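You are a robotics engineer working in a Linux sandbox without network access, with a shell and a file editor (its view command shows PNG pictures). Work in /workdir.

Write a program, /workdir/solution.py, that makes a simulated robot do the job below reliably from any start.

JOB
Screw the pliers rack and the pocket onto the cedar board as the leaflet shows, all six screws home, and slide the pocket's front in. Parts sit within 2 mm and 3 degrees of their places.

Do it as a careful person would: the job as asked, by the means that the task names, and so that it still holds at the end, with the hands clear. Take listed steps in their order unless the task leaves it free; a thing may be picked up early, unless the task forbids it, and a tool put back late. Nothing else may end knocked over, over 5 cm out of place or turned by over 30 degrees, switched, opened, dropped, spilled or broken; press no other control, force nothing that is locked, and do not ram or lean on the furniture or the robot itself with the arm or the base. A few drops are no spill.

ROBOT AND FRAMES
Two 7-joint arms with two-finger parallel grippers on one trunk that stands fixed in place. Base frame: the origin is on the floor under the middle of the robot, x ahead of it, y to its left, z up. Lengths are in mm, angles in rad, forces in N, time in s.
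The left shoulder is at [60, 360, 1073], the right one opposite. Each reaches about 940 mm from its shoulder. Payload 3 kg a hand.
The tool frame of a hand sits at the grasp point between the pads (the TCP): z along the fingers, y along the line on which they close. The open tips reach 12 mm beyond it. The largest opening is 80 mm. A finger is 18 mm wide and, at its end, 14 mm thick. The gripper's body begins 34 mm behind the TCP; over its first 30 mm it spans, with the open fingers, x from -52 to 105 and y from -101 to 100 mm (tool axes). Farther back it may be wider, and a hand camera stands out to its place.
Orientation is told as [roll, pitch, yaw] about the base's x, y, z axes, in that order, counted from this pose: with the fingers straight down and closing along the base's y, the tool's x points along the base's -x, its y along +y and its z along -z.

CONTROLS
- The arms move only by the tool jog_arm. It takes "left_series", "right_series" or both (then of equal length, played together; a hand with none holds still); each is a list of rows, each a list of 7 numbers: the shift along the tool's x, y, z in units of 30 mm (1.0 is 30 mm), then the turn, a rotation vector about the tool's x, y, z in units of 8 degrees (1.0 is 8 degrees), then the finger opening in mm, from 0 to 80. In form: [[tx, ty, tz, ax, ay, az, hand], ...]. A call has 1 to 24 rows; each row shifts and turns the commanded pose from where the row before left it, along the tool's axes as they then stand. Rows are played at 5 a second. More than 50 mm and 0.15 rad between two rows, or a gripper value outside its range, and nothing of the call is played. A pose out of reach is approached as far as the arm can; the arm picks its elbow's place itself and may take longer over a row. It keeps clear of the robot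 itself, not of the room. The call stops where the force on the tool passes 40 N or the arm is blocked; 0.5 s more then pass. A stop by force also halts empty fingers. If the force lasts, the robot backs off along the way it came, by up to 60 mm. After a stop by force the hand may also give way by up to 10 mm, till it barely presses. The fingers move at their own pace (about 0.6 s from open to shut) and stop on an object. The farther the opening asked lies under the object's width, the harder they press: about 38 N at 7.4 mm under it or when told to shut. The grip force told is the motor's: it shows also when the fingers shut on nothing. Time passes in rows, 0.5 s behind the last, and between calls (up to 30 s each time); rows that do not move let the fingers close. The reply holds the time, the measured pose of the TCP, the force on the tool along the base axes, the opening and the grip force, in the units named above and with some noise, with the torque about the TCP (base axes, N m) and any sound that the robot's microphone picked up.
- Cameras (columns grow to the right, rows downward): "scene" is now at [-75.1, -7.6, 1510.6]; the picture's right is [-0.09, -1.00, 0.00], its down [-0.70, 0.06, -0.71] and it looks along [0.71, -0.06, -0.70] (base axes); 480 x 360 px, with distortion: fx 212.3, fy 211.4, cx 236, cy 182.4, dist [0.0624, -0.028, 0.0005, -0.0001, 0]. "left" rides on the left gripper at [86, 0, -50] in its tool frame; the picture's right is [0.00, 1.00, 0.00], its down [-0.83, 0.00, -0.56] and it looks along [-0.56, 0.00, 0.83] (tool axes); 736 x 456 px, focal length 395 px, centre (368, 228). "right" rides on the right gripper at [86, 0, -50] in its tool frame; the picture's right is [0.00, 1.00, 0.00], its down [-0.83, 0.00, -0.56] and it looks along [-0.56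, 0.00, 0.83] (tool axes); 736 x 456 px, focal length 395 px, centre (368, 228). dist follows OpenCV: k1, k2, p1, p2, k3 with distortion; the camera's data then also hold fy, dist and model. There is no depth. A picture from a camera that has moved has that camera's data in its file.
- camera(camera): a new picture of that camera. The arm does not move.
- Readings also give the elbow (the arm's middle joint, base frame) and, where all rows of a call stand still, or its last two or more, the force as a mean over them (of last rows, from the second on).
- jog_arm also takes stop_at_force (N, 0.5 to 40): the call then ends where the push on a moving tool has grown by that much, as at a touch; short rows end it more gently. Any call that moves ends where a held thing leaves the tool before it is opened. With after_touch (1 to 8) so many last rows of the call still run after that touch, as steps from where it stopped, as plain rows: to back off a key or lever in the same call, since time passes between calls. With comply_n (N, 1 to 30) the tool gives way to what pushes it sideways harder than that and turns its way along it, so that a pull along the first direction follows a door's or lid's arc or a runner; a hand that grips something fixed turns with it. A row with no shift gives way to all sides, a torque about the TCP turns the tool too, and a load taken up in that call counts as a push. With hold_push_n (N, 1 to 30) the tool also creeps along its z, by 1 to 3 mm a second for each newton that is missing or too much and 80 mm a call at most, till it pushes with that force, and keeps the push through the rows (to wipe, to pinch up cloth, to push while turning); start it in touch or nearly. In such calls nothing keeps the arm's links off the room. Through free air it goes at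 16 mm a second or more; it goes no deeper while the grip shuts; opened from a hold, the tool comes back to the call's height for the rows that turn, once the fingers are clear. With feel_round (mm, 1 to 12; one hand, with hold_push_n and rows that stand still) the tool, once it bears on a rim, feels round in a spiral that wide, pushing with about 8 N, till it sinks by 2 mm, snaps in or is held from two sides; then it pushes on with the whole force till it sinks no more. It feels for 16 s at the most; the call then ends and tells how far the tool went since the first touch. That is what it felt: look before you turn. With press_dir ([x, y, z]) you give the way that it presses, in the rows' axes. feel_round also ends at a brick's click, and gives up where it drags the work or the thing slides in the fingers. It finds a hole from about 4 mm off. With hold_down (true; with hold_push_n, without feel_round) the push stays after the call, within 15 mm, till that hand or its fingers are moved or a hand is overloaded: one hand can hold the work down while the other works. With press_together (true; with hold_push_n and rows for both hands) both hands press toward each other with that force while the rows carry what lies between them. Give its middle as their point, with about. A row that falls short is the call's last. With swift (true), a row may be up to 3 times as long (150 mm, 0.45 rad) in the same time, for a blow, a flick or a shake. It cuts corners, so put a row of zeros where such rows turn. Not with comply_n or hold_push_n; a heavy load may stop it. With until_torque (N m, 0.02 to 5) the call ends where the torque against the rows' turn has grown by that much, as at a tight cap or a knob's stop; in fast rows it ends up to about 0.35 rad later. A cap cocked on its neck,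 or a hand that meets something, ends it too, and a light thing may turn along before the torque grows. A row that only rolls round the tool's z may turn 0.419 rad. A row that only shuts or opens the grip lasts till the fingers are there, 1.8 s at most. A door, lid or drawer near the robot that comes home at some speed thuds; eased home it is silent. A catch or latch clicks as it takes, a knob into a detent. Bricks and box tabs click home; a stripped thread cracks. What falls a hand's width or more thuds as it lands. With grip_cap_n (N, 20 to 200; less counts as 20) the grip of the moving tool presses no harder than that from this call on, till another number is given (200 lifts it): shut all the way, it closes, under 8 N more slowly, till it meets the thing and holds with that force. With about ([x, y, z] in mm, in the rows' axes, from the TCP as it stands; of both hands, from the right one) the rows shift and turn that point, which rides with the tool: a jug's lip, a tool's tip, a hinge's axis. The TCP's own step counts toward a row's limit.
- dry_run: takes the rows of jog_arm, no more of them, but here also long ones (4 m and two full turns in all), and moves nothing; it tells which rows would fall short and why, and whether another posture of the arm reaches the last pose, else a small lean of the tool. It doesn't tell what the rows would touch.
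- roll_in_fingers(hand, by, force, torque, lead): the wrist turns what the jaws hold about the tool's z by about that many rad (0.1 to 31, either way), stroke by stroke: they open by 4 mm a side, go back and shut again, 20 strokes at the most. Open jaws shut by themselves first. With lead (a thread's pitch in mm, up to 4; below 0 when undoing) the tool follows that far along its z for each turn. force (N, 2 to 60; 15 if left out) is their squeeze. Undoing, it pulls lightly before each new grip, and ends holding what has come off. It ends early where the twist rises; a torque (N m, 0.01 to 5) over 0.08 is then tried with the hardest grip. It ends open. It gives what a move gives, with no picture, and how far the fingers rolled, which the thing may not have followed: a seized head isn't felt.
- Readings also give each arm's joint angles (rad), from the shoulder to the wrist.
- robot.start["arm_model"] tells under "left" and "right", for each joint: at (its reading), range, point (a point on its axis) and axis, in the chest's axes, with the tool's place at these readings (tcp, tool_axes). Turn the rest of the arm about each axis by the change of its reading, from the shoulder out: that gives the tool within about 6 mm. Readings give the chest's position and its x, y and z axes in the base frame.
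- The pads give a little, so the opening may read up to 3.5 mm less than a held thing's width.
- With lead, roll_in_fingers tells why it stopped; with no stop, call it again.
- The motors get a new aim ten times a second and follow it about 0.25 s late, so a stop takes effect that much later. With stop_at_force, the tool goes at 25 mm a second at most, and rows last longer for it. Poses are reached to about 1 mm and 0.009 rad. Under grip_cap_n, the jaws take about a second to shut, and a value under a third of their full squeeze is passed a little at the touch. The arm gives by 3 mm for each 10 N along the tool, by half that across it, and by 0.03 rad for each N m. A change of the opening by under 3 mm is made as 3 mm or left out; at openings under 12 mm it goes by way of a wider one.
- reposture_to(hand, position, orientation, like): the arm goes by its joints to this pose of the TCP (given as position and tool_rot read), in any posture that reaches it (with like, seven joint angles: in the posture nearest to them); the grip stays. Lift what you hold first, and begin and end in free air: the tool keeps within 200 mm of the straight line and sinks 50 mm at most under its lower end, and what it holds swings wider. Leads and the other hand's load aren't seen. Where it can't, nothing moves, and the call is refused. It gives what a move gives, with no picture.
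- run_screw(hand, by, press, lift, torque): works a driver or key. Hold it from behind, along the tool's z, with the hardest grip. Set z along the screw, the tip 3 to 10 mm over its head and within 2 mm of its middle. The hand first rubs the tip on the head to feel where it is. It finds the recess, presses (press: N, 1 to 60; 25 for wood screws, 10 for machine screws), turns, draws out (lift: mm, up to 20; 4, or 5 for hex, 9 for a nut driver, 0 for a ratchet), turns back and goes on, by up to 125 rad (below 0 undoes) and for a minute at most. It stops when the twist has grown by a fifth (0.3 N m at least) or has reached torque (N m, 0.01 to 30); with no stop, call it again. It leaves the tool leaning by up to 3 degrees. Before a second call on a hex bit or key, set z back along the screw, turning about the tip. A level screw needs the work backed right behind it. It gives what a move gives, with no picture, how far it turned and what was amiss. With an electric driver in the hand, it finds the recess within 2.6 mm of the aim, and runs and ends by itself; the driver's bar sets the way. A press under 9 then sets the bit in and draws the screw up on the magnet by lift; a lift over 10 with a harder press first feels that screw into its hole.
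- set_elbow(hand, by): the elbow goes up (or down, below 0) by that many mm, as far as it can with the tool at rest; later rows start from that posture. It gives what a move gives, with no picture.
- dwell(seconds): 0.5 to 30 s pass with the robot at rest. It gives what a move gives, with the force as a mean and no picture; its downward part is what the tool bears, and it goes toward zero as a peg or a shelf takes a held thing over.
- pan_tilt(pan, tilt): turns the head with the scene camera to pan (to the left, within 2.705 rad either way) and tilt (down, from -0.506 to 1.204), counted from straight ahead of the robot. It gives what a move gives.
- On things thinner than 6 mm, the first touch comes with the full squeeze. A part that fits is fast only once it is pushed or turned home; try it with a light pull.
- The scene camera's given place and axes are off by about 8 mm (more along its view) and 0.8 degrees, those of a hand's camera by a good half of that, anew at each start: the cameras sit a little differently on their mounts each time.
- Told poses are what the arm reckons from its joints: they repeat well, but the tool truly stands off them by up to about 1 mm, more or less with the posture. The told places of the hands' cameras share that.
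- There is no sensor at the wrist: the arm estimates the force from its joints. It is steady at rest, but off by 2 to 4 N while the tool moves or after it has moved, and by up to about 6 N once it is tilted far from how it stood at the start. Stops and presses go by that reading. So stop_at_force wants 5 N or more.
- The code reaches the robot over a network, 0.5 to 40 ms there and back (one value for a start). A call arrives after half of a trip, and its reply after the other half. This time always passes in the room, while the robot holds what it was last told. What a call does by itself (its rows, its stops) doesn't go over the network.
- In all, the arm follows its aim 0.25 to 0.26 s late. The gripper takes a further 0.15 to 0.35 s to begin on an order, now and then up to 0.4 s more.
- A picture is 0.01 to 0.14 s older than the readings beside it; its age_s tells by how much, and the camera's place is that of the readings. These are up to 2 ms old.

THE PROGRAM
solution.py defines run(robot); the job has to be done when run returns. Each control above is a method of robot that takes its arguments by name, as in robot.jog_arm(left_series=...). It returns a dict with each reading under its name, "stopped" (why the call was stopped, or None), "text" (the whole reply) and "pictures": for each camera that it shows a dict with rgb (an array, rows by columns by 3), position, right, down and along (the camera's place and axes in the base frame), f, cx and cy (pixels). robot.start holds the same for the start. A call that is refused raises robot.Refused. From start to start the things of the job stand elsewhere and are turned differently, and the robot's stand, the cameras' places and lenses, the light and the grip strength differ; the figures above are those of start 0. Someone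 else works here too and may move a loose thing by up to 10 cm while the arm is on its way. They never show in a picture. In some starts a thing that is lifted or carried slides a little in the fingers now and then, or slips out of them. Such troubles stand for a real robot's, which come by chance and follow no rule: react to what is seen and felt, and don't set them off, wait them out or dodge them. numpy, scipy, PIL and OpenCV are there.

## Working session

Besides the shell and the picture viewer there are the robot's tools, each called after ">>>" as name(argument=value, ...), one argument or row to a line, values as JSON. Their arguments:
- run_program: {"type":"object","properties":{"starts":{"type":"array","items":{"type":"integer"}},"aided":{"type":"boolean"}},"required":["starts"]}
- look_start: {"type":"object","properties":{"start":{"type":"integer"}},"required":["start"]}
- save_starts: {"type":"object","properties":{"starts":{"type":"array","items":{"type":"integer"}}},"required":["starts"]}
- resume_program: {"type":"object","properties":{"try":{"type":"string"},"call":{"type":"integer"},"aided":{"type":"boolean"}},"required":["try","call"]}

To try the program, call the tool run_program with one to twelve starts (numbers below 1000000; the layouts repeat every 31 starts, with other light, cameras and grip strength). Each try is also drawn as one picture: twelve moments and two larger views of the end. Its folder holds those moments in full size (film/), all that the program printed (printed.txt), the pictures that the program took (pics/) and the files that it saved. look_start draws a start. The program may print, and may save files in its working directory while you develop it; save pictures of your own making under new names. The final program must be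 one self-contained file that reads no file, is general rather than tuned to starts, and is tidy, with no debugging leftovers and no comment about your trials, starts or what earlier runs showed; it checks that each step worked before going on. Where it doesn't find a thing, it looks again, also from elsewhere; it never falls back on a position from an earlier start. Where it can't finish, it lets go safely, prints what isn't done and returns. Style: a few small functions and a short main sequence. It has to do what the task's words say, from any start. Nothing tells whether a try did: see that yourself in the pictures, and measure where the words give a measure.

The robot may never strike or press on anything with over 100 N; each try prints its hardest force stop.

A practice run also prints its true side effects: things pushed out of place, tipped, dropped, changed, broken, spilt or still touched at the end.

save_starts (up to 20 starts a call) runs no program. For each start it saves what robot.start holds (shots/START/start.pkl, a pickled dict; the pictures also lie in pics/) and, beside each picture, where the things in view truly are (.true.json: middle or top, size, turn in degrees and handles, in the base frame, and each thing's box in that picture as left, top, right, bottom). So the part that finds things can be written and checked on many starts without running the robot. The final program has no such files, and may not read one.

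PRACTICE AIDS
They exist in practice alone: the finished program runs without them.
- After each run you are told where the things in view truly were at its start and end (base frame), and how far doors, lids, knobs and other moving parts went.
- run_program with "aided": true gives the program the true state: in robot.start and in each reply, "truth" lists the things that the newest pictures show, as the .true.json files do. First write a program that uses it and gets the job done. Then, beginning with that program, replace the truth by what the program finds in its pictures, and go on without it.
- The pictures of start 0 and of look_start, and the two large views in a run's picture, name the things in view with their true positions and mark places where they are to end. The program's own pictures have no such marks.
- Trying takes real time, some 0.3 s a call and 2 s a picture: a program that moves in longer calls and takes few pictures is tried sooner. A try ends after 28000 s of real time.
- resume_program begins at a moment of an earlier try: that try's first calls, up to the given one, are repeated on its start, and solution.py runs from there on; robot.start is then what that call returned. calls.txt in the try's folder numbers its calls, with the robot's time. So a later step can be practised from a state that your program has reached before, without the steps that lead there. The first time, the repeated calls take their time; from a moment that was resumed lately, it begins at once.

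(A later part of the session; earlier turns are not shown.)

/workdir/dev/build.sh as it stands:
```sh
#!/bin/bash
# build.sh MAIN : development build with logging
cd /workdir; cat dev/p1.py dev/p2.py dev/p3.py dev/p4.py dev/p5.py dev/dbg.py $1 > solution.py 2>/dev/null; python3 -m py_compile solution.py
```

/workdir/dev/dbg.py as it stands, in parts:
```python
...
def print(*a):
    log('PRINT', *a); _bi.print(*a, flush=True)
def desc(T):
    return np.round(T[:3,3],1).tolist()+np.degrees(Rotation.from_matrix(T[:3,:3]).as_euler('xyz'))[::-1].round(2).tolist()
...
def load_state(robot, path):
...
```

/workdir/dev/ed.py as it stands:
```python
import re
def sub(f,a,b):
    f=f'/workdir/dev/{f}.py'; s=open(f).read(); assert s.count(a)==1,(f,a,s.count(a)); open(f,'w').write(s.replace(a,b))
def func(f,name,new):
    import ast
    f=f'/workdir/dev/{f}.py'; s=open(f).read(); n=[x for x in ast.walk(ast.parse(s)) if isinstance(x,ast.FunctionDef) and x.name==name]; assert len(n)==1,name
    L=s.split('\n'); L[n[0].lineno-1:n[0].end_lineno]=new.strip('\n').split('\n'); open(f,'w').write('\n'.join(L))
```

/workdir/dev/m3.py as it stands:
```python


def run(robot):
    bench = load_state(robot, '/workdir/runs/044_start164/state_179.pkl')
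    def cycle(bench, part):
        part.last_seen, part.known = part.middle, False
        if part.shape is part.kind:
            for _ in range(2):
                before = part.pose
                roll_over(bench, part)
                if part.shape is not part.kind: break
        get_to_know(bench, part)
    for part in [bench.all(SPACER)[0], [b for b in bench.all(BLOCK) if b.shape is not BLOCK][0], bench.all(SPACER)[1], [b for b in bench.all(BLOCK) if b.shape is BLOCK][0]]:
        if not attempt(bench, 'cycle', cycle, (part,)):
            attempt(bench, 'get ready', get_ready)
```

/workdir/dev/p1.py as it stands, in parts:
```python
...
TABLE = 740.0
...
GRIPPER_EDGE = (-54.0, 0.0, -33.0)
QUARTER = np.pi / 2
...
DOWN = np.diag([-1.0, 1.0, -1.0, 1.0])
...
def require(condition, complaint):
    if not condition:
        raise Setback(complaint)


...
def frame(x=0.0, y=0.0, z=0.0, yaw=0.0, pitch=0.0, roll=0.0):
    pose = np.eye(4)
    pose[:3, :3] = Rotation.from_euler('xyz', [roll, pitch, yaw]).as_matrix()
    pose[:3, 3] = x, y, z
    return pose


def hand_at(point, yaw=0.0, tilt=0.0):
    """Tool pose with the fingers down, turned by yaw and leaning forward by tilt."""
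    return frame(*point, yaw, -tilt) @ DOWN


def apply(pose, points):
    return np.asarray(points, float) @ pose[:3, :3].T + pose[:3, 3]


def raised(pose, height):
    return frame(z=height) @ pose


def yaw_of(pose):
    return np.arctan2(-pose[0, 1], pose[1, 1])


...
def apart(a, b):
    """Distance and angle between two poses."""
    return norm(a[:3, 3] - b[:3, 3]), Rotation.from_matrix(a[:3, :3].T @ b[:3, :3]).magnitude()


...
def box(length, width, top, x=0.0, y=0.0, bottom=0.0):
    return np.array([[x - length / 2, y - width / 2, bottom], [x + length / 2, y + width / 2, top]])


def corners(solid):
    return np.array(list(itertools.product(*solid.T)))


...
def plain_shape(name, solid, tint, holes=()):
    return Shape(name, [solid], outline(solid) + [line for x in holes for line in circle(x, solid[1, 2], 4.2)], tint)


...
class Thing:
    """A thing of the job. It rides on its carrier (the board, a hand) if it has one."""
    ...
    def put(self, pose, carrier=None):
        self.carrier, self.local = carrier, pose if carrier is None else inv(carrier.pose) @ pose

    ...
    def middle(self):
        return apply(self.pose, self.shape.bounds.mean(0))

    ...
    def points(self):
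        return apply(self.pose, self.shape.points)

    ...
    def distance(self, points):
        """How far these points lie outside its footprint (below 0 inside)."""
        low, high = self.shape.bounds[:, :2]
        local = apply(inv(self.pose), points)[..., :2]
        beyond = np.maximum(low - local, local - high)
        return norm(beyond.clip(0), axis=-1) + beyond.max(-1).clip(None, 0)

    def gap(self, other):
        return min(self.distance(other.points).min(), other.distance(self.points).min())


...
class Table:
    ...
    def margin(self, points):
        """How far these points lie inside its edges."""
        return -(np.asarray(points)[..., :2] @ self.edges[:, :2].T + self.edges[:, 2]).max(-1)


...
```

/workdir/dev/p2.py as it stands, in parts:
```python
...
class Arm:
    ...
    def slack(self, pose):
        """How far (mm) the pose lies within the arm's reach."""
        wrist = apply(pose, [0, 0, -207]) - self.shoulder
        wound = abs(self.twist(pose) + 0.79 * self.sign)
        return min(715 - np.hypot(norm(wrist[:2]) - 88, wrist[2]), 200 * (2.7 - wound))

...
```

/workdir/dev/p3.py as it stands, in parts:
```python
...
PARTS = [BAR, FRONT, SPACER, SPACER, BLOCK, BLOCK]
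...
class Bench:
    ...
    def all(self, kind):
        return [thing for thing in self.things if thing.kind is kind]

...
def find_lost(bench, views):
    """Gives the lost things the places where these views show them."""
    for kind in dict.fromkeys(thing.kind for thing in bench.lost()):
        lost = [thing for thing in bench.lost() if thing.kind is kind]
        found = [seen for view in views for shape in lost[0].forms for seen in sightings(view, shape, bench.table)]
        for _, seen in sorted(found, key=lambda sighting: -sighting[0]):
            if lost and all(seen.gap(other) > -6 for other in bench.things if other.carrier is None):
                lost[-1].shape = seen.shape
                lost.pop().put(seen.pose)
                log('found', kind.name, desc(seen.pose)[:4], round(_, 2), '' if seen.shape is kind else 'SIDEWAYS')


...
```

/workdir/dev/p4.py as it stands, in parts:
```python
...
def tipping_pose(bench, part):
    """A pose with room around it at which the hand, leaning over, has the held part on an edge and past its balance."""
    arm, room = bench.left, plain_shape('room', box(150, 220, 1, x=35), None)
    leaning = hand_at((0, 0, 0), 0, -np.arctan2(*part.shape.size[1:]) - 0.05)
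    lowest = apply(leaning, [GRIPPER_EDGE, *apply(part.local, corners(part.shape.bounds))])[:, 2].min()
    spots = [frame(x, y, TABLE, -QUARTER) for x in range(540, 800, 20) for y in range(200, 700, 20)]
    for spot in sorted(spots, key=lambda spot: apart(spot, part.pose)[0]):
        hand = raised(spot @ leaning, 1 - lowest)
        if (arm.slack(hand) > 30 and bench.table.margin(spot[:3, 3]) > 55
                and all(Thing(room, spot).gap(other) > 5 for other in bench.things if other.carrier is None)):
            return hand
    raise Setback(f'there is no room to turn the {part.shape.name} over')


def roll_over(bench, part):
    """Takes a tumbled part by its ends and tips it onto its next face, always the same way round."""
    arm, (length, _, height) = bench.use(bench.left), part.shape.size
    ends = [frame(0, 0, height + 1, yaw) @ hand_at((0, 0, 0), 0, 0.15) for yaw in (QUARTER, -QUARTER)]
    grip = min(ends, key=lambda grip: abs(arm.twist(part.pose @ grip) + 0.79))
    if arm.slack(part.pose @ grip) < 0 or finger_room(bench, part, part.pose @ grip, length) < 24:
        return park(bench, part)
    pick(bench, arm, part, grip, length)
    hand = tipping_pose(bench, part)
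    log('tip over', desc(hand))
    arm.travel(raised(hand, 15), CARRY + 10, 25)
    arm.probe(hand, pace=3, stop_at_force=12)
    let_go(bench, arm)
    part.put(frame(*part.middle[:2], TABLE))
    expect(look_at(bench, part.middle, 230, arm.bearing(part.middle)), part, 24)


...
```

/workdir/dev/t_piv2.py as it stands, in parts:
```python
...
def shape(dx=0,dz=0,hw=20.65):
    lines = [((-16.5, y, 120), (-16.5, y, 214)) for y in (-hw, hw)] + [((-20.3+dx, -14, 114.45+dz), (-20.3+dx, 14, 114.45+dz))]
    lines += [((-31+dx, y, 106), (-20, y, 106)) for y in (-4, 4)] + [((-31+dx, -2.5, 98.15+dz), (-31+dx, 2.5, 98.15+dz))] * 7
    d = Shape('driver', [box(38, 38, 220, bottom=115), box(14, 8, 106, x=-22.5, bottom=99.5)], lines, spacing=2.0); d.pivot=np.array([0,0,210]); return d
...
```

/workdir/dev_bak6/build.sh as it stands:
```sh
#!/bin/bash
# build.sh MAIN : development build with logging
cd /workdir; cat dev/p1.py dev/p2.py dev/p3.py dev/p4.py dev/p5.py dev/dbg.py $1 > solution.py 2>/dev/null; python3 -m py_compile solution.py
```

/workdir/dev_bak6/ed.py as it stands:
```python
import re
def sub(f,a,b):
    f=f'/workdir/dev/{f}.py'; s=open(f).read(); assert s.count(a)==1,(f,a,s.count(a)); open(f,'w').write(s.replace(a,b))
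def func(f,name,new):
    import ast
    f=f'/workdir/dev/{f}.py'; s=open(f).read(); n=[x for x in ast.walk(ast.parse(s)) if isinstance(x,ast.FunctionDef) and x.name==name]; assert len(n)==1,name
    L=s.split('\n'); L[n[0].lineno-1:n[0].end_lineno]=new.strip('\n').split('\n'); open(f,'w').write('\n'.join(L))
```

```bash
cd /workdir; grep -v "camera\|settle" runs/045_start164/trace.txt | sed 's/ T\[.*\] o/ o/; s/ J\[[^]]*\]//; s/\(left\|right\) joints allow[^]]*\]//g' | cut -c1-170 | head -120
```

```text
=== STEP cycle
  #180 jog_arm {'left': 16} t=302.8 | [741.5, 259.4, 804.9] [-0.002, -0.156, -1.561] F[1.5, -1.9, -1.1] o80.0 g0.1  stops so far: 1, the hardest at 40 N
confirm spacer [741.1, 258.6, 740.0, 0.49] [1.23 0.   0.86 0.63] 
  #182 jog_arm {'left': 4} t=304.3 | [740.9, 258.1, 786.2] [0.0, -0.146, -1.56] F[0.7, -1.6, 1.9] o80.0 g0.1  stops so far: 1, the hardest at 40 N
  #183 jog_arm {'left': 4} t=305.8 | [741.4, 258.6, 767.3] [0.0, -0.154, -1.571] F[0.2, 0.4, 1.8] o80.0 g0.0  stops so far: 1, the hardest at 40 N
  #184 jog_arm {'left': 5, 'stop_at_force': 15} t=307.3 | [741.4, 258.8, 760.6] [0.0, -0.152, -1.559] F[1.4, -0.3, 0.3] o80.0 g0.1  stops so far: 1, the hardest at 40 N
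  #185 jog_arm {'left': 6} t=309.4 | [741.5, 258.7, 760.7] [0.0, -0.152, -1.559] F[1.4, -0.3, 0.4] o71.5 g41.1  stops so far: 1, the hardest at 40 N
grasp [1.5, -0.7, 0.0, -0.29, 0.0, 0.0] [1.1, -0.8, 0.3, -0.51, -0.01, 0.1] 0.69
  #187 jog_arm {'left': 6} t=310.8 | [741.2, 258.7, 793.4] [0.001, -0.152, -1.557] F[0.2, -1.1, -1.6] o49.0 g0.0  stops so far: 1, the hardest at 40 N stopped in row 5 (l
PRINT Trying to cycle: the left hand was stopped (stopped in row 5 (left hand): the held thing left the tool; the commanded pose is now the measured one).
=== STEP get ready
  #188 jog_arm {'left': 3} t=312.5 | [741.2, 258.9, 793.3] [0.003, -0.152, -1.557] F[-0.5, -1.0, -1.4] o59.0 g0.0  stops so far: 1, the hardest at 40 N
  #189 jog_arm {'left': 7} t=314.4 | [740.6, 258.7, 869.4] [0.003, -0.152, -1.557] F[0.9, 0.3, 1.4] o59.0 g0.1  stops so far: 1, the hardest at 40 N
  #190 jog_arm {'right': 3} t=315.8 | [557.9, -450.2, 1079.7] [0.002, -0.007, -0.007] F[0.4, 0.3, 1.8] o10.0 g0.0  stops so far: 1, the hardest at 40 N
  #191 jog_arm {'right': 5} t=317.3 | [557.5, -450.1, 1130.0] [0.002, -0.009, -0.007] F[-1.1, 1.4, 1.0] o10.0 g0.0  stops so far: 1, the hardest at 40 N
  #192 jog_arm {'left': 14, 'right': 14} t=320.6 | [500.0, 219.3, 1101.0] [-0.002, 0.0, 0.003] F[1.4, -0.8, 0.0] o10.0 g0.0   stops so far: 1, the hardest at 40 N
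confirm board [685.7, 16.5, 740.7, -92.93] [13.65  0.07  0.35  0.55] 
confirm board [682.9, 16.3, 740.3, -92.81] [12.76  0.06  0.24  0.68] 
confirm screw stand [665.1, -248.3, 740.0, -120.86] [0.7  0.   0.84 0.78] 
confirm pliers bar [720.1, 420.7, 740.0, -90.32] [0.08 0.   0.94 0.91] 
confirm pocket front [822.9, 360.2, 740.0, 158.19] [0.18 0.   0.88 0.93] 
confirm spacer [640.4, 284.7, 740.0, -0.09] [0.16 0.   0.96 0.72] 
confirm grooved block [644.1, 363.3, 740.0, -163.2] [7.15 0.29 0.   0.  ] 
confirm grooved block [901.6, 216.3, 740.0, -2.39] [3.07 0.01 0.95 0.87] 
found board [662.9, 19.1, 740.0, -101.32] 1.58 
found spacer [740.3, 258.3, 740.0, 1.08] 1.66 
  #195 jog_arm {'left': 5, 'right': 5} t=326.9 | [540.2, 340.2, 1059.2] [0.002, -0.251, -0.003] F[0.6, 1.2, 2.1] o10.0 g0.1   stops so far: 1, the hardest at 40 N
confirm tool block [924.5, -348.6, 740.0, -79.57] [0.56 0.   0.98 0.78] 
found grooved block [986.3, -112.6, 740.0, 78.8] 1.54 SIDEWAYS
=== STEP cycle
  #198 jog_arm {'right': 6} t=331.2 | [559.1, -450.2, 1080.1] [-0.002, 0.0, 0.0] F[0.5, 1.7, 2.0] o10.0 g0.1  stops so far: 1, the hardest at 40 N
PRINT Trying to cycle: the grooved block cannot be reached.
=== STEP get ready
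  #199 jog_arm {'left': 3} t=333.6 | [540.3, 340.0, 1059.3] [0.002, -0.251, -0.003] F[0.1, 1.3, 1.0] o69.0 g0.0  stops so far: 1, the hardest at 40 N
  #200 jog_arm {'left': 5} t=335.1 | [539.9, 340.2, 1109.6] [0.002, -0.251, -0.003] F[0.2, -0.3, 0.3] o69.0 g0.1  stops so far: 1, the hardest at 40 N
  #201 jog_arm {'right': 3} t=336.6 | [559.1, -449.9, 1080.1] [-0.002, -0.001, 0.0] F[0.6, 1.8, 1.9] o20.0 g0.0  stops so far: 1, the hardest at 40 N
  #202 jog_arm {'right': 5} t=338.1 | [559.2, -450.0, 1130.6] [-0.002, 0.0, 0.0] F[0.6, 0.9, -0.7] o20.0 g0.0  stops so far: 1, the hardest at 40 N
  #203 jog_arm {'left': 9, 'right': 9} t=340.5 | [561.3, 139.8, 1080.0] [-0.004, 0.003, 0.001] F[1.1, 0.5, 0.7] o20.0 g0.1   stops so far: 1, the hardest at 40 N
confirm board [662.5, 19.2, 741.2, -101.31] [1.26 0.   0.93 0.78] 
confirm screw stand [665.5, -248.4, 740.0, -121.01] [0.38 0.   1.   0.77] 
confirm pliers bar [720.2, 420.3, 740.0, -90.25] [0.38 0.   0.97 0.89] 
confirm pocket front [823.1, 359.7, 740.0, 157.94] [0.53 0.   0.95 0.91] 
confirm spacer [740.6, 257.9, 740.0, 0.98] [0.55 0.   0.94 0.72] 
confirm spacer [640.5, 284.5, 740.0, -0.03] [0.21 0.   0.94 0.64] 
confirm grooved block [902.0, 216.4, 740.0, -1.69] [0.39 0.01 0.75 0.88] 
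=== STEP cycle
  #206 jog_arm {'right': 11} t=343.6 | [559.8, -450.1, 1081.1] [-0.003, 0.0, 0.0] F[-0.4, -0.2, 0.3] o20.0 g0.0  stops so far: 1, the hardest at 40 N
  #207 jog_arm {'left': 16} t=347.7 | [639.9, 285.4, 806.0] [-0.002, -0.147, -1.569] F[0.8, 0.7, -0.8] o80.0 g0.0  stops so far: 1, the hardest at 40 N
confirm spacer [640.5, 283.6, 740.0, -0.07] [0.93 0.   0.85 0.61] 
  #209 jog_arm {'left': 4} t=349.2 | [640.8, 283.9, 786.3] [-0.002, -0.147, -1.569] F[-1.1, -0.2, 0.7] o80.0 g0.1  stops so far: 1, the hardest at 40 N
  #210 jog_arm {'left': 4} t=350.5 | [640.7, 283.7, 767.1] [0.0, -0.155, -1.578] F[3.1, 0.2, -0.6] o80.0 g0.0  stops so far: 1, the hardest at 40 N
  #211 jog_arm {'left': 5, 'stop_at_force': 15} t=352.0 | [640.8, 283.1, 760.9] [0.005, -0.15, -1.572] F[1.2, 0.3, 0.9] o80.0 g0.1  stops so far: 1, the hardest at 40 N
  #212 jog_arm {'left': 6} t=354.1 | [640.8, 283.2, 760.8] [0.005, -0.15, -1.572] F[1.1, 0.4, 1.0] o71.5 g40.5  stops so far: 1, the hardest at 40 N
grasp [1.4, -0.8, 0.0, 0.18, 0.0, 0.0] [1.1, -0.4, 0.2, 0.19, 0.23, 0.05] 0.63
  #214 jog_arm {'left': 6} t=355.8 | [640.5, 283.0, 800.5] [0.005, -0.15, -1.571] F[-0.5, 0.0, -1.4] o61.4 g0.0  stops so far: 1, the hardest at 40 N stopped in row 6 (le
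PRINT Trying to cycle: the left hand was stopped (stopped in row 6 (left hand): the held thing left the tool; the commanded pose is now the measured one).
=== STEP get ready
  #215 jog_arm {'left': 3} t=357.3 | [640.5, 282.9, 800.6] [0.005, -0.15, -1.571] F[-0.3, 0.1, -1.4] o71.5 g0.0  stops so far: 1, the hardest at 40 N
  #216 jog_arm {'left': 6} t=359.1 | [640.1, 283.4, 869.6] [0.005, -0.15, -1.571] F[0.3, 0.0, -1.6] o71.5 g0.0  stops so far: 1, the hardest at 40 N
  #217 jog_arm {'right': 3} t=360.4 | [559.8, -450.0, 1081.1] [-0.003, 0.0, 0.0] F[-0.7, -0.1, 0.0] o30.0 g0.1  stops so far: 1, the hardest at 40 N
  #218 jog_arm {'right': 5} t=361.9 | [559.7, -450.2, 1130.4] [-0.003, 0.002, 0.0] F[-0.5, 1.8, 0.8] o30.0 g0.1  stops so far: 1, the hardest at 40 N
  #219 jog_arm {'left': 14, 'right': 14} t=365.2 | [560.2, 379.5, 1060.4] [-0.004, 0.002, 0.005] F[0.9, -0.9, -1.3] o30.0 g0.1   stops so far: 1, the hardest at 40 N
confirm screw stand [664.0, -248.2, 740.0, -120.92] [1.52 0.   0.97 0.83] 
confirm pliers bar [719.9, 420.1, 740.0, -90.31] [0.42 0.   0.95 0.87] 
confirm pocket front [823.0, 360.0, 740.0, 158.25] [0.27 0.01 0.87 0.89] 
confirm spacer [740.2, 257.6, 740.0, 0.83] [0.46 0.   0.98 0.66] 
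confirm grooved block [998.7, -122.5, 740.0, 80.02] [15.81  0.02  0.62  0.81] 
confirm grooved block [901.6, 215.8, 740.0, -2.66] [0.68 0.02 0.88 0.86] 
found spacer [653.6, 302.8, 740.0, -20.79] 1.61 
=== STEP cycle
  #222 jog_arm {'right': 5} t=369.1 | [559.1, -449.8, 1080.2] [0.002, 0.0, 0.0] F[-0.3, 0.8, 0.2] o30.0 g0.1  stops so far: 1, the hardest at 40 N
  #223 jog_arm {'left': 14} t=373.0 | [881.2, 216.1, 803.2] [0.002, -0.198, -0.05] F[-0.3, 0.0, 1.4] o49.4 g0.0  stops so far: 1, the hardest at 40 N
confirm grooved block [903.0, 216.4, 740.0, -2.3] [1.51 0.01 0.83 0.73] 
  #225 jog_arm {'left': 4} t=374.5 | [882.8, 217.8, 783.9] [0.004, -0.206, -0.04] F[0.1, -0.3, 0.6] o49.4 g0.0  stops so far: 1, the hardest at 40 N
  #226 jog_arm {'left': 4} t=375.8 | [882.9, 216.7, 764.5] [-0.007, -0.197, -0.038] F[0.3, -0.5, 1.3] o49.4 g0.0  stops so far: 1, the hardest at 40 N
  #227 jog_arm {'left': 4, 'stop_at_force': 15} t=377.3 | [882.0, 217.6, 759.3] [0.002, -0.199, -0.04] F[1.1, -1.2, 2.2] o49.4 g0.1  stops so far: 1, the hardest at 40 N
  #228 jog_arm {'left': 4} t=379.4 | [881.9, 217.7, 759.1] [0.002, -0.197, -0.04] F[1.2, -1.1, 2.3] o25.3 g41.4  stops so far: 1, the hardest at 40 N
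grasp [1.0, 0.5, 0.0, -0.81, 0.0, 0.0] [2.1, 0.0, -0.3, -0.81, -0.06, -0.13] 0.72
  #230 jog_arm {'left': 6} t=381.1 | [883.3, 217.4, 799.3] [0.002, -0.197, -0.04] F[0.1, 0.8, 0.0] o25.3 g41.5  stops so far: 1, the hardest at 40 N
put down grooved block [800.0, 460.0, 740.0, -0.81, 0.0, 0.0]
  #231 jog_arm {'left': 16} t=385.0 | [778.1, 460.1, 798.8] [0.003, -0.201, 0.0] F[0.3, -0.7, 1.2] o25.3 g40.7  stops so far: 1, the hardest at 40 N
hold grooved block [-1.5, 0.3, 0.6, 0.84, 0.17, 0.09] 0.67 0.81
  #233 jog_arm {'left': 5} t=386.6 | [777.7, 459.1, 765.0] [0.003, -0.201, 0.0] F[0.1, 1.0, 1.6] o25.3 g41.4  stops so far: 1, the hardest at 40 N
  #234 jog_arm {'left': 4} t=387.9 | [777.9, 460.6, 760.0] [0.003, -0.201, 0.0] F[1.5, -0.5, 1.7] o25.2 g41.1  stops so far: 1, the hardest at 40 N
  #235 jog_arm {'left': 3, 'hold_push_n': 7, 'press_dir': [0.2, -0.0, 0.98]} t=389.0 | [778.2, 460.6, 760.0] [0.002, -0.201, 0.0] F[0.2, -0.9, 6.2] o25.2 g41.3  stops so 
  #236 jog_arm {'left': 3} t=391.0 | [778.0, 460.6, 760.0] [0.003, -0.201, 0.0] F[1.3, -0.6, 0.9] o35.2 g0.0  stops so far: 1, the hardest at 40 N
  #237 jog_arm {'left': 5} t=392.5 | [778.4, 460.5, 805.9] [0.003, -0.201, 0.002] F[1.5, 0.9, 0.0] o35.2 g0.0  stops so far: 1, the hardest at 40 N
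  #238 jog_arm {'left': 16} t=396.2 | [800.3, 460.1, 806.3] [0.0, -0.15, -1.59] F[-1.2, -0.1, 1.6] o79.6 g0.1  stops so far: 1, the hardest at 40 N
confirm grooved block [797.7, 460.1, 740.0, 0.03] [2.25 0.01 0.93 0.79] 
  #240 jog_arm {'left': 4} t=397.6 | [797.5, 460.2, 785.7] [-0.002, -0.15, -1.571] F[-0.5, 0.5, 0.6] o79.6 g0.0  stops so far: 1, the hardest at 40 N
  #241 jog_arm {'left': 4} t=399.0 | [797.4, 459.8, 767.5] [-0.002, -0.15, -1.573] F[1.0, -1.7, 0.5] o79.6 g0.2  stops so far: 1, the hardest at 40 N
  #242 jog_arm {'left': 5, 'stop_at_force': 15} t=400.5 | [798.2, 459.8, 760.5] [-0.002, -0.15, -1.562] F[0.9, -1.3, 0.3] o79.6 g0.1  stops so far: 1, the hardest at 40 N
  #243 jog_arm {'left': 6} t=402.6 | [798.2, 459.8, 760.5] [0.0, -0.15, -1.562] F[0.9, -1.5, 0.2] o55.6 g41.2  stops so far: 1, the hardest at 40 N
grasp [0.3, -1.3, 0.0, -0.27, 0.0, 0.0] [-0.1, -1.0, 0.5, -0.66, -0.07, 0.01] 0.71
  #245 jog_arm {'left': 6} t=404.4 | [798.1, 460.5, 800.2] [-0.002, -0.15, -1.562] F[0.5, -1.2, -0.8] o55.6 g40.7  stops so far: 1, the hardest at 40 N
PRINT Trying to cycle: there is no room to turn the grooved block over.
=== STEP get ready
  #246 jog_arm {'left': 6} t=406.2 | [797.9, 460.1, 870.5] [-0.002, -0.15, -1.562] F[0.1, -0.9, -0.8] o55.6 g41.1  stops so far: 1, the hardest at 40 N
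  #247 jog_arm {'right': 3} t=407.5 | [559.5, -449.7, 1079.8] [0.002, 0.0, 0.0] F[-0.4, 0.9, 0.6] o40.0 g0.0  stops so far: 1, the hardest at 40 N
  #248 jog_arm {'right': 5} t=409.1 | [559.5, -449.9, 1130.1] [0.002, 0.0, 0.0] F[0.5, 1.3, 0.8] o40.0 g0.0  stops so far: 1, the hardest at 40 N
  #249 jog_arm {'left': 14, 'right': 14} t=412.4 | [418.6, 261.5, 1138.9] [0.0, -0.153, -0.005] F[2.0, 0.9, -0.3] o40.0 g0.1   stops so far: 1, the hardest at 40 N
confirm board [662.4, 19.6, 740.8, -101.33] [0.53 0.   0.94 0.74] 
confirm tool block [925.6, -349.2, 740.0, -79.63] [1.19 0.   0.92 0.76] 
confirm screw stand [664.8, -248.6, 740.0, -120.95] [0.84 0.   0.98 0.85] 
confirm pliers bar [720.2, 421.0, 740.0, -90.17] [0.97 0.   0.94 0.88] 
confirm pocket front [823.2, 360.3, 740.0, 158.24] [0.41 0.   0.78 0.9 ] 
confirm spacer [740.3, 258.1, 740.0, 0.83] [0.48 0.   0.98 0.66] 
confirm spacer [654.0, 303.2, 740.0, -20.71] [0.55 0.   0.97 0.69] 
confirm grooved block [999.7, -121.8, 740.0, 80.62] [1.27 0.01 0.53 0.26] SIDEWAYS
  #252 jog_arm {'left': 4, 'right': 4} t=416.6 | [499.7, 220.4, 1100.4] [-0.007, -0.002, 0.003] F[-0.1, 0.6, -0.6] o40.0 g0.1   stops so far: 1, the hardest at 40 N
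  #255 jog_arm {'left': 5, 'right': 5} t=420.6 | [540.6, 340.0, 1059.6] [0.003, -0.246, 0.002] F[-0.1, -0.8, 1.0] o40.0 g0.2   stops so far: 1, the hardest at 40 N
found grooved block [985.9, -114.5, 740.0, -99.73] 1.51 SIDEWAYS
  #258 jog_arm {'right': 6} t=424.9 | [560.2, -449.5, 1080.1] [-0.005, 0.0, 0.002] F[0.4, 2.1, 1.3] o40.0 g0.1  stops so far: 1, the hardest at 40 N
put down grooved block [620.0, 400.0, 740.0, 89.31, 0.0, 0.0]
  #259 jog_arm {'left': 15} t=428.4 | [618.2, 399.0, 800.6] [0.0, -0.15, -0.005] F[0.1, 0.6, 1.4] o55.6 g41.2  stops so far: 1, the hardest at 40 N
hold grooved block [0.6, 1.6, 0.8, 1.07, -0.21, 0.28] 0.68 0.94
  #261 jog_arm {'left': 5} t=430.1 | [620.2, 399.6, 765.5] [-0.011, -0.156, -0.014] F[0.0, -0.6, 2.0] o55.6 g40.9  stops so far: 1, the hardest at 40 N
  #262 jog_arm {'left': 4} t=431.4 | [620.4, 399.6, 760.3] [0.0, -0.155, -0.023] F[0.5, 1.3, 1.8] o55.6 g41.4  stops so far: 1, the hardest at 40 N
  #263 jog_arm {'left': 3, 'hold_push_n': 7, 'press_dir': [0.15, -0.0, 0.99]} t=432.5 | [620.6, 399.6, 760.2] [-0.004, -0.154, -0.023] F[0.2, 0.7, 6.7] o55.6 g41.1  stops
  #264 jog_arm {'left': 3} t=434.3 | [620.5, 399.6, 760.3] [-0.002, -0.155, -0.025] F[0.1, 1.2, 1.9] o65.6 g0.0  stops so far: 1, the hardest at 40 N
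```

View /workdir/runs/045_start164/film.png

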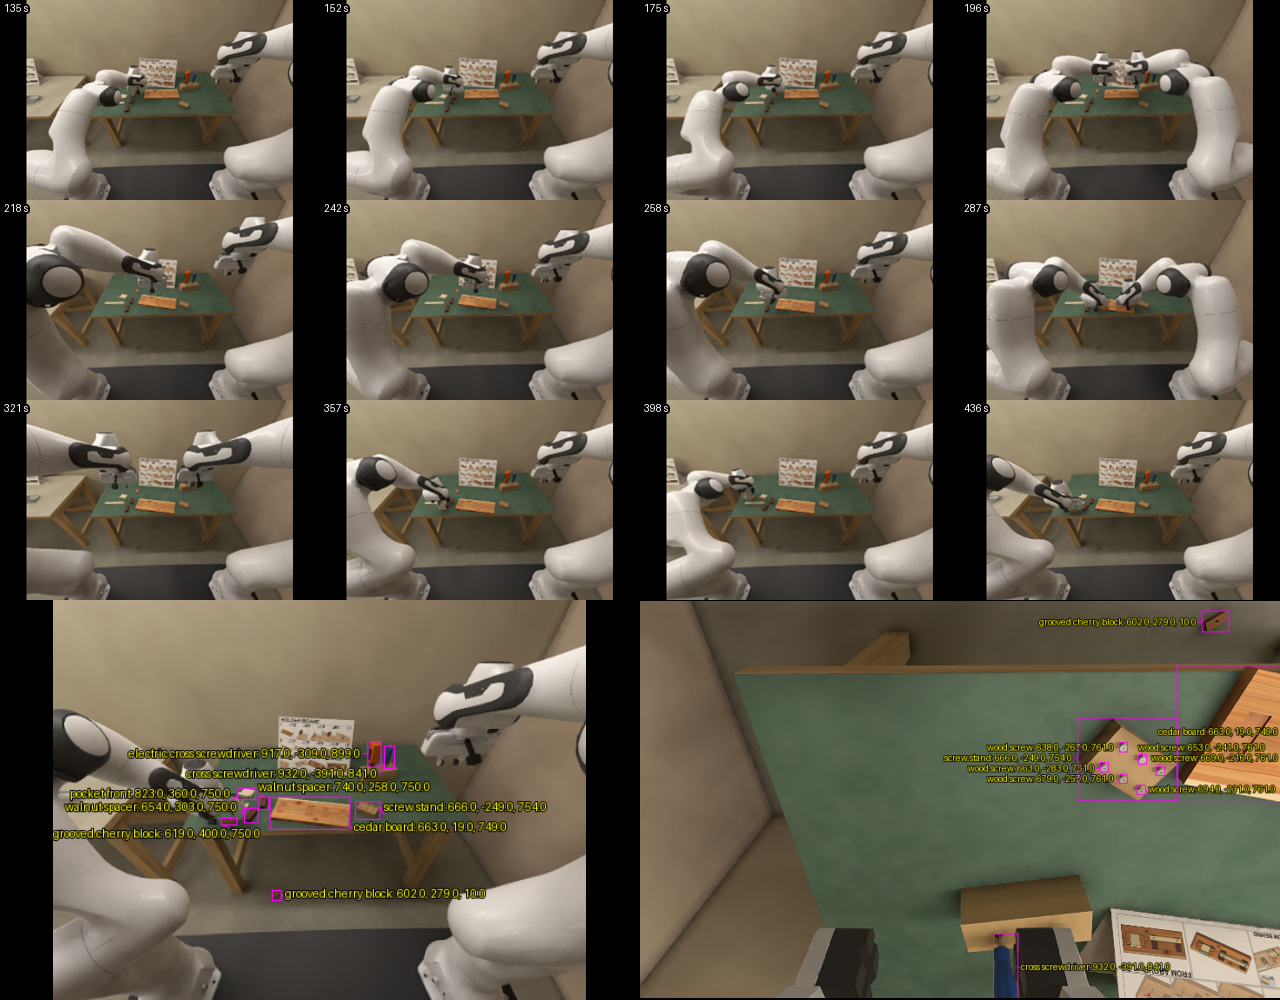

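```bash
cd /workdir/dev; cat > /tmp/e4.py <<'E'
import sys; sys.path.insert(0,'/workdir/dev')
from ed import *
sub('p4',"box(150, 220, 1, x=35)","box(125, 210, 1, x=33)")
sub('p4',"spots = [frame(x, y, TABLE, -QUARTER) for x in range(540, 800, 20) for y in range(200, 700, 20)]",
 "spots = [frame(x, y, TABLE, yaw) for x in range(540, 860, 20) for y in range(100, 700, 20) for yaw in (-2.1, -1.5, -0.8, 0)]")
sub('p4',"if (arm.slack(hand) > 30 and bench.table.margin(spot[:3, 3]) > 55","if (arm.slack(hand) > 10 and arm.slack(raised(spot @ DOWN, 20)) > 10 and bench.table.margin(spot[:3, 3]) > 50")
sub('p4',"part.put(frame(*part.middle[:2], TABLE))","part.put(frame(*part.middle[:2], TABLE, yaw_of(hand) + QUARTER))")
sub('p3',"""            if lost and all(seen.gap(other)""","""            near = kind not in PARTS or norm(seen.middle - bench.left.shoulder) < 1040
            if lost and near and all(seen.gap(other)""")
E
python3 /tmp/e4.py; python3 -c "
import numpy as np
for p in [(923,194),(914,144),(986,-112),(960,100),(830,43),(870,91),(597,-123),(640,-250)]: print(p,np.linalg.norm(np.array([*p,750])-[60,360,1073]).round())"; sed -i 's#044_start164/state_179#043_start168/state_131#; s#for part in \[bench.all(SPACER).*#for part in [bench.all(SPACER)[0], bench.all(BLOCK)[0], bench.all(SPACER)[1], bench.all(BLOCK)[1]]:#' m3.py; ./build.sh dev/m3.py
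```

```text
(923, 194) 936.0
(914, 144) 938.0
(986, -112) 1088.0
(960, 100) 991.0
(830, 43) 893.0
(870, 91) 913.0
(597, -123) 791.0
(640, -250) 902.0
```

>>> resume_program(
  try="043_start168",
  call=131,
)

```text
start 168: the program ran to its end; ended at 361 s after 91 calls; force stops 0; side effects: none; picture: runs/046_start168/film.png
truly, at the start (base frame, mm): cedar board middle [822.0, -126.0, 749.0], turned -89.0 degrees; walnut spacer middle [651.0, 109.0, 750.0], turned 164.0 degrees; walnut spacer middle [703.0, 217.0, 750.0], turned 162.0 degrees; pliers bar middle [622.0, -44.0, 747.0], turned -118.0 degrees; grooved cherry block middle [870.0, 91.0, 750.0], turned 168.0 degrees; grooved cherry block middle [746.0, 112.0, 750.0], turned -23.0 degrees; pocket front middle [847.0, 261.0, 750.0], turned -121.0 degrees; wood screw middle [555.0, -335.0, 761.0], turned -72.0 degrees; wood screw middle [564.0, -364.0, 761.0], turned -73.0 degrees; wood screw middle [573.0, -392.0, 761.0], turned -73.0 degrees; wood screw middle [584.0, -326.0, 761.0], turned -72.0 degrees; wood screw middle [593.0, -355.0, 761.0], turned -72.0 degrees; wood screw middle [602.0, -383.0, 761.0], turned -72.0 degrees; screw stand middle [578.0, -359.0, 754.0], turned -72.0 degrees
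truly, at the end (base frame, mm): 
truly, parts that move: way bar (green end pushed in: it drives in; red: o slides from -5 (shut) to 5 (open) mm: 5 at the start, 5 to 5 on the way, 5 at the end; electric cross screwdriver shaft turns from 0 (shut) to 360 (open) degrees: 0 at the start, 0 to 0 on the way, 0 at the end
Trying to cycle: there is no room to turn the spacer over.
Trying to cycle: there is no room to turn the grooved block over.
Trying to cycle: there is no room to turn the spacer over.
Trying to cycle: there is no room to turn the grooved block over.
```

```bash
cd /workdir; cat > /tmp/d.py <<'E'
import sys; sys.path.insert(0,'/workdir/dev')
from lk import *
b=load_state(None,'/workdir/runs/043_start168/state_131.pkl')
for t in b.things: print(t.shape.name, desc(t.pose)[:4])
print(b.table.seen.round())
arm=b.left
for yaw in (-2.1,-1.5,-.8,0):
  print(yaw,[(x,int(arm.slack(frame(x,450,TABLE,yaw)@hand_at((0,0,28),0,-1.0))), int(arm.slack(raised(frame(x,450,TABLE,yaw)@DOWN,20)))) for x in range(540,860,40)])
room=plain_shape('room', box(125, 210, 1, x=33), None)
print(room.size, room.points.shape, Thing(room,frame(560,450,TABLE,-1.5)).gap(b.board), [round(Thing(room,frame(560,450,TABLE,-1.5)).gap(o)) for o in b.things])
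E
python3 /tmp/d.py; grep -n "def gap" -A3 dev/p1.py
```

```text
board [662.4, 7.9, 740.3, -89.33]
tool block [905.0, -461.7, 740.0, -94.86]
screw stand [578.2, -359.2, 740.0, -72.45]
pliers bar [660.6, 300.1, 740.0, -0.2]
pocket front [847.9, 261.5, 740.0, -30.42]
spacer [720.0, 380.0, 740.0, 0.35]
spacer [600.0, 380.0, 740.0, -0.08]
grooved block [640.0, 460.0, 740.0, 0.36]
grooved block [740.0, 460.0, 740.0, -179.71]
[[1094.  504.]
 [ 526.  504.]
 [ 526. -672.]
 [ 534. -680.]
 [ 638. -736.]
 [ 734. -784.]
 [ 814. -800.]
 [1094. -800.]]
-2.1 [(540, 240, 240), (580, 243, 243), (620, 246, 224), (660, 245, 185), (700, 209, 146), (740, 172, 107), (780, 134, 68), (820, 97, 29)]
-1.5 [(540, 260, 300), (580, 224, 262), (620, 187, 224), (660, 150, 185), (700, 113, 146), (740, 75, 107), (780, 37, 68), (820, 0, 29)]
-0.8 [(540, 165, 300), (580, 128, 262), (620, 90, 224), (660, 52, 185), (700, 13, 146), (740, -24, 107), (780, -63, 68), (820, -102, 29)]
0 [(540, 110, 300), (580, 73, 262), (620, 35, 224), (660, -2, 185), (700, -41, 146), (740, -79, 107), (780, -118, 68), (820, -157, 29)]
[125. 210.   1.] (448, 3) 168.9040652438838 [169, 755, 662, 42, 170, 13, -41, -37, 46]
202:    def gap(self, other):
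203-        return min(self.distance(other.points).min(), other.distance(self.points).min())
204-
205-
```

```bash
cd /workdir/dev; cat > /tmp/e5.py <<'E'
import sys; sys.path.insert(0,'/workdir/dev')
from ed import *
func('p4','tipping_pose','''
def tipping_pose(bench, part):
    """The lowest free pose at which the hand, leaning over, has the held part past its balance."""
    arm, others = bench.left, [thing for thing in bench.things if thing.carrier not in bench.arms]
    leaning = hand_at((0, 0, 0), 0, -np.arctan2(*part.shape.size[1:]) - 0.05)
    on_edge = 1 - apply(leaning @ part.local, corners(part.shape.bounds))[:, 2].min()
    around, options = np.vstack([thing.points for thing in others]), []
    for x, y, yaw in itertools.product(range(540, 860, 20), range(100, 700, 20), (-2.1, -1.5, -0.8, 0)):
        spot = frame(x, y, TABLE, yaw)
        ahead, aside, up = apply(inv(spot), around).T
        below_body = up[(abs(ahead - 35) < 65) & (abs(aside) < 110)].max(initial=0)
        hand = raised(spot @ leaning, max(on_edge, below_body + 2 - apply(leaning, GRIPPER_EDGE)[2]))
        if (not np.any((abs(ahead - 10) < 45) & (abs(aside) < 62)) and bench.board.distance(spot[:3, 3]) > 0
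                and bench.table.margin(spot[:3, 3]) > 50 and min(arm.slack(hand), arm.slack(spot @ DOWN)) > 5):
            options.append((hand[2, 3] + 0.01 * apart(spot, part.pose)[0], hand))
    require(options, f'there is no room to turn the {part.shape.name} over')
    return min(options, key=lambda option: option[0])[1]
''')
E
python3 /tmp/e5.py; ./build.sh dev/m3.py
```

```text
(no output)
```

>>> resume_program(
  try="043_start168",
  call=131,
)

```text
start 168: the program ran to its end; ended at 448 s after 142 calls; force stops 0; side effects: none; picture: runs/047_start168/film.png
truly, at the start (base frame, mm): cedar board middle [822.0, -126.0, 749.0], turned -89.0 degrees; walnut spacer middle [651.0, 109.0, 750.0], turned 164.0 degrees; walnut spacer middle [703.0, 217.0, 750.0], turned 162.0 degrees; pliers bar middle [622.0, -44.0, 747.0], turned -118.0 degrees; grooved cherry block middle [870.0, 91.0, 750.0], turned 168.0 degrees; grooved cherry block middle [746.0, 112.0, 750.0], turned -23.0 degrees; pocket front middle [847.0, 261.0, 750.0], turned -121.0 degrees; wood screw middle [555.0, -335.0, 761.0], turned -72.0 degrees; wood screw middle [564.0, -364.0, 761.0], turned -73.0 degrees; wood screw middle [573.0, -392.0, 761.0], turned -73.0 degrees; wood screw middle [584.0, -326.0, 761.0], turned -72.0 degrees; wood screw middle [593.0, -355.0, 761.0], turned -72.0 degrees; wood screw middle [602.0, -383.0, 761.0], turned -72.0 degrees; screw stand middle [578.0, -359.0, 754.0], turned -72.0 degrees
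truly, at the end (base frame, mm): 
Trying to cycle: the left hand was stopped (stopped in row 5 (left hand): the held thing left the tool; the commanded pose is now the measured one).
Trying to cycle: the left hand does not get to its place.
Trying to cycle: the left hand was stopped (stopped in row 6 (left hand): the held thing left the tool; the commanded pose is now the measured one).
Trying to cycle: there is no room to turn the grooved block over.
```

```bash
cd /workdir; R=$(ls -d runs/047*); grep "^confirm\|^marks\|^tip over\|PRINT\|^found\|^put down\|STEP" $R/trace.txt | awk '/^confirm/{if(p)print; p=0; next} /^tip/{p=1} {print}' | cut -c1-150
```

```text
=== STEP cycle
tip over [760.0, 380.0, 787.1, 94.06, -60.86, 180.0]
confirm spacer [757.1, 377.3, 740.0, 3.99] [13.86  0.    0.94  0.65] SIDEWAYS
marks spacer [0. 0.] [0.025 0.042]
tip over [760.0, 380.0, 772.1, 59.68, -34.87, 180.0]
PRINT Trying to cycle: the left hand was stopped (stopped in row 5 (left hand): the held thing left the tool; the commanded pose is now the measured o
=== STEP get ready
confirm board [663.5, 8.0, 739.9, -89.32] [1.09 0.   0.93 0.85] 
found spacer [768.3, 418.7, 740.0, 15.36] 1.76 
=== STEP cycle
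tip over [820.0, 180.0, 786.5, 59.68, -55.3, 180.0]
PRINT Trying to cycle: the left hand does not get to its place.
=== STEP get ready
confirm tool block [904.5, -461.5, 740.0, -94.84] [0.49 0.   0.97 0.71] 
=== STEP cycle
tip over [600.0, 420.0, 773.1, 94.06, -60.86, 180.0]
confirm spacer [600.5, 423.4, 740.0, 9.44] [7.28 0.09 1.   0.91] SIDEWAYS
marks spacer [0. 0.] [0.029 0.037]
tip over [600.0, 420.0, 771.7, 59.68, -34.87, 180.0]
confirm spacer [596.7, 414.4, 740.0, -29.38] [18.62  0.02  0.87  0.94] 
marks spacer [0.011 0.011] [0. 0.]
PRINT Trying to cycle: the left hand was stopped (stopped in row 6 (left hand): the held thing left the tool; the commanded pose is now the measured o
=== STEP get ready
found spacer [590.4, 420.7, 740.0, -26.98] 1.58 
=== STEP cycle
put down grooved block [680.0, 460.0, 740.0, 179.44, 0.0, 0.0]
PRINT Trying to cycle: there is no room to turn the grooved block over.
=== STEP get ready
put down grooved block [680.0, 380.0, 740.0, -90.0, 0.0, 0.0]
```

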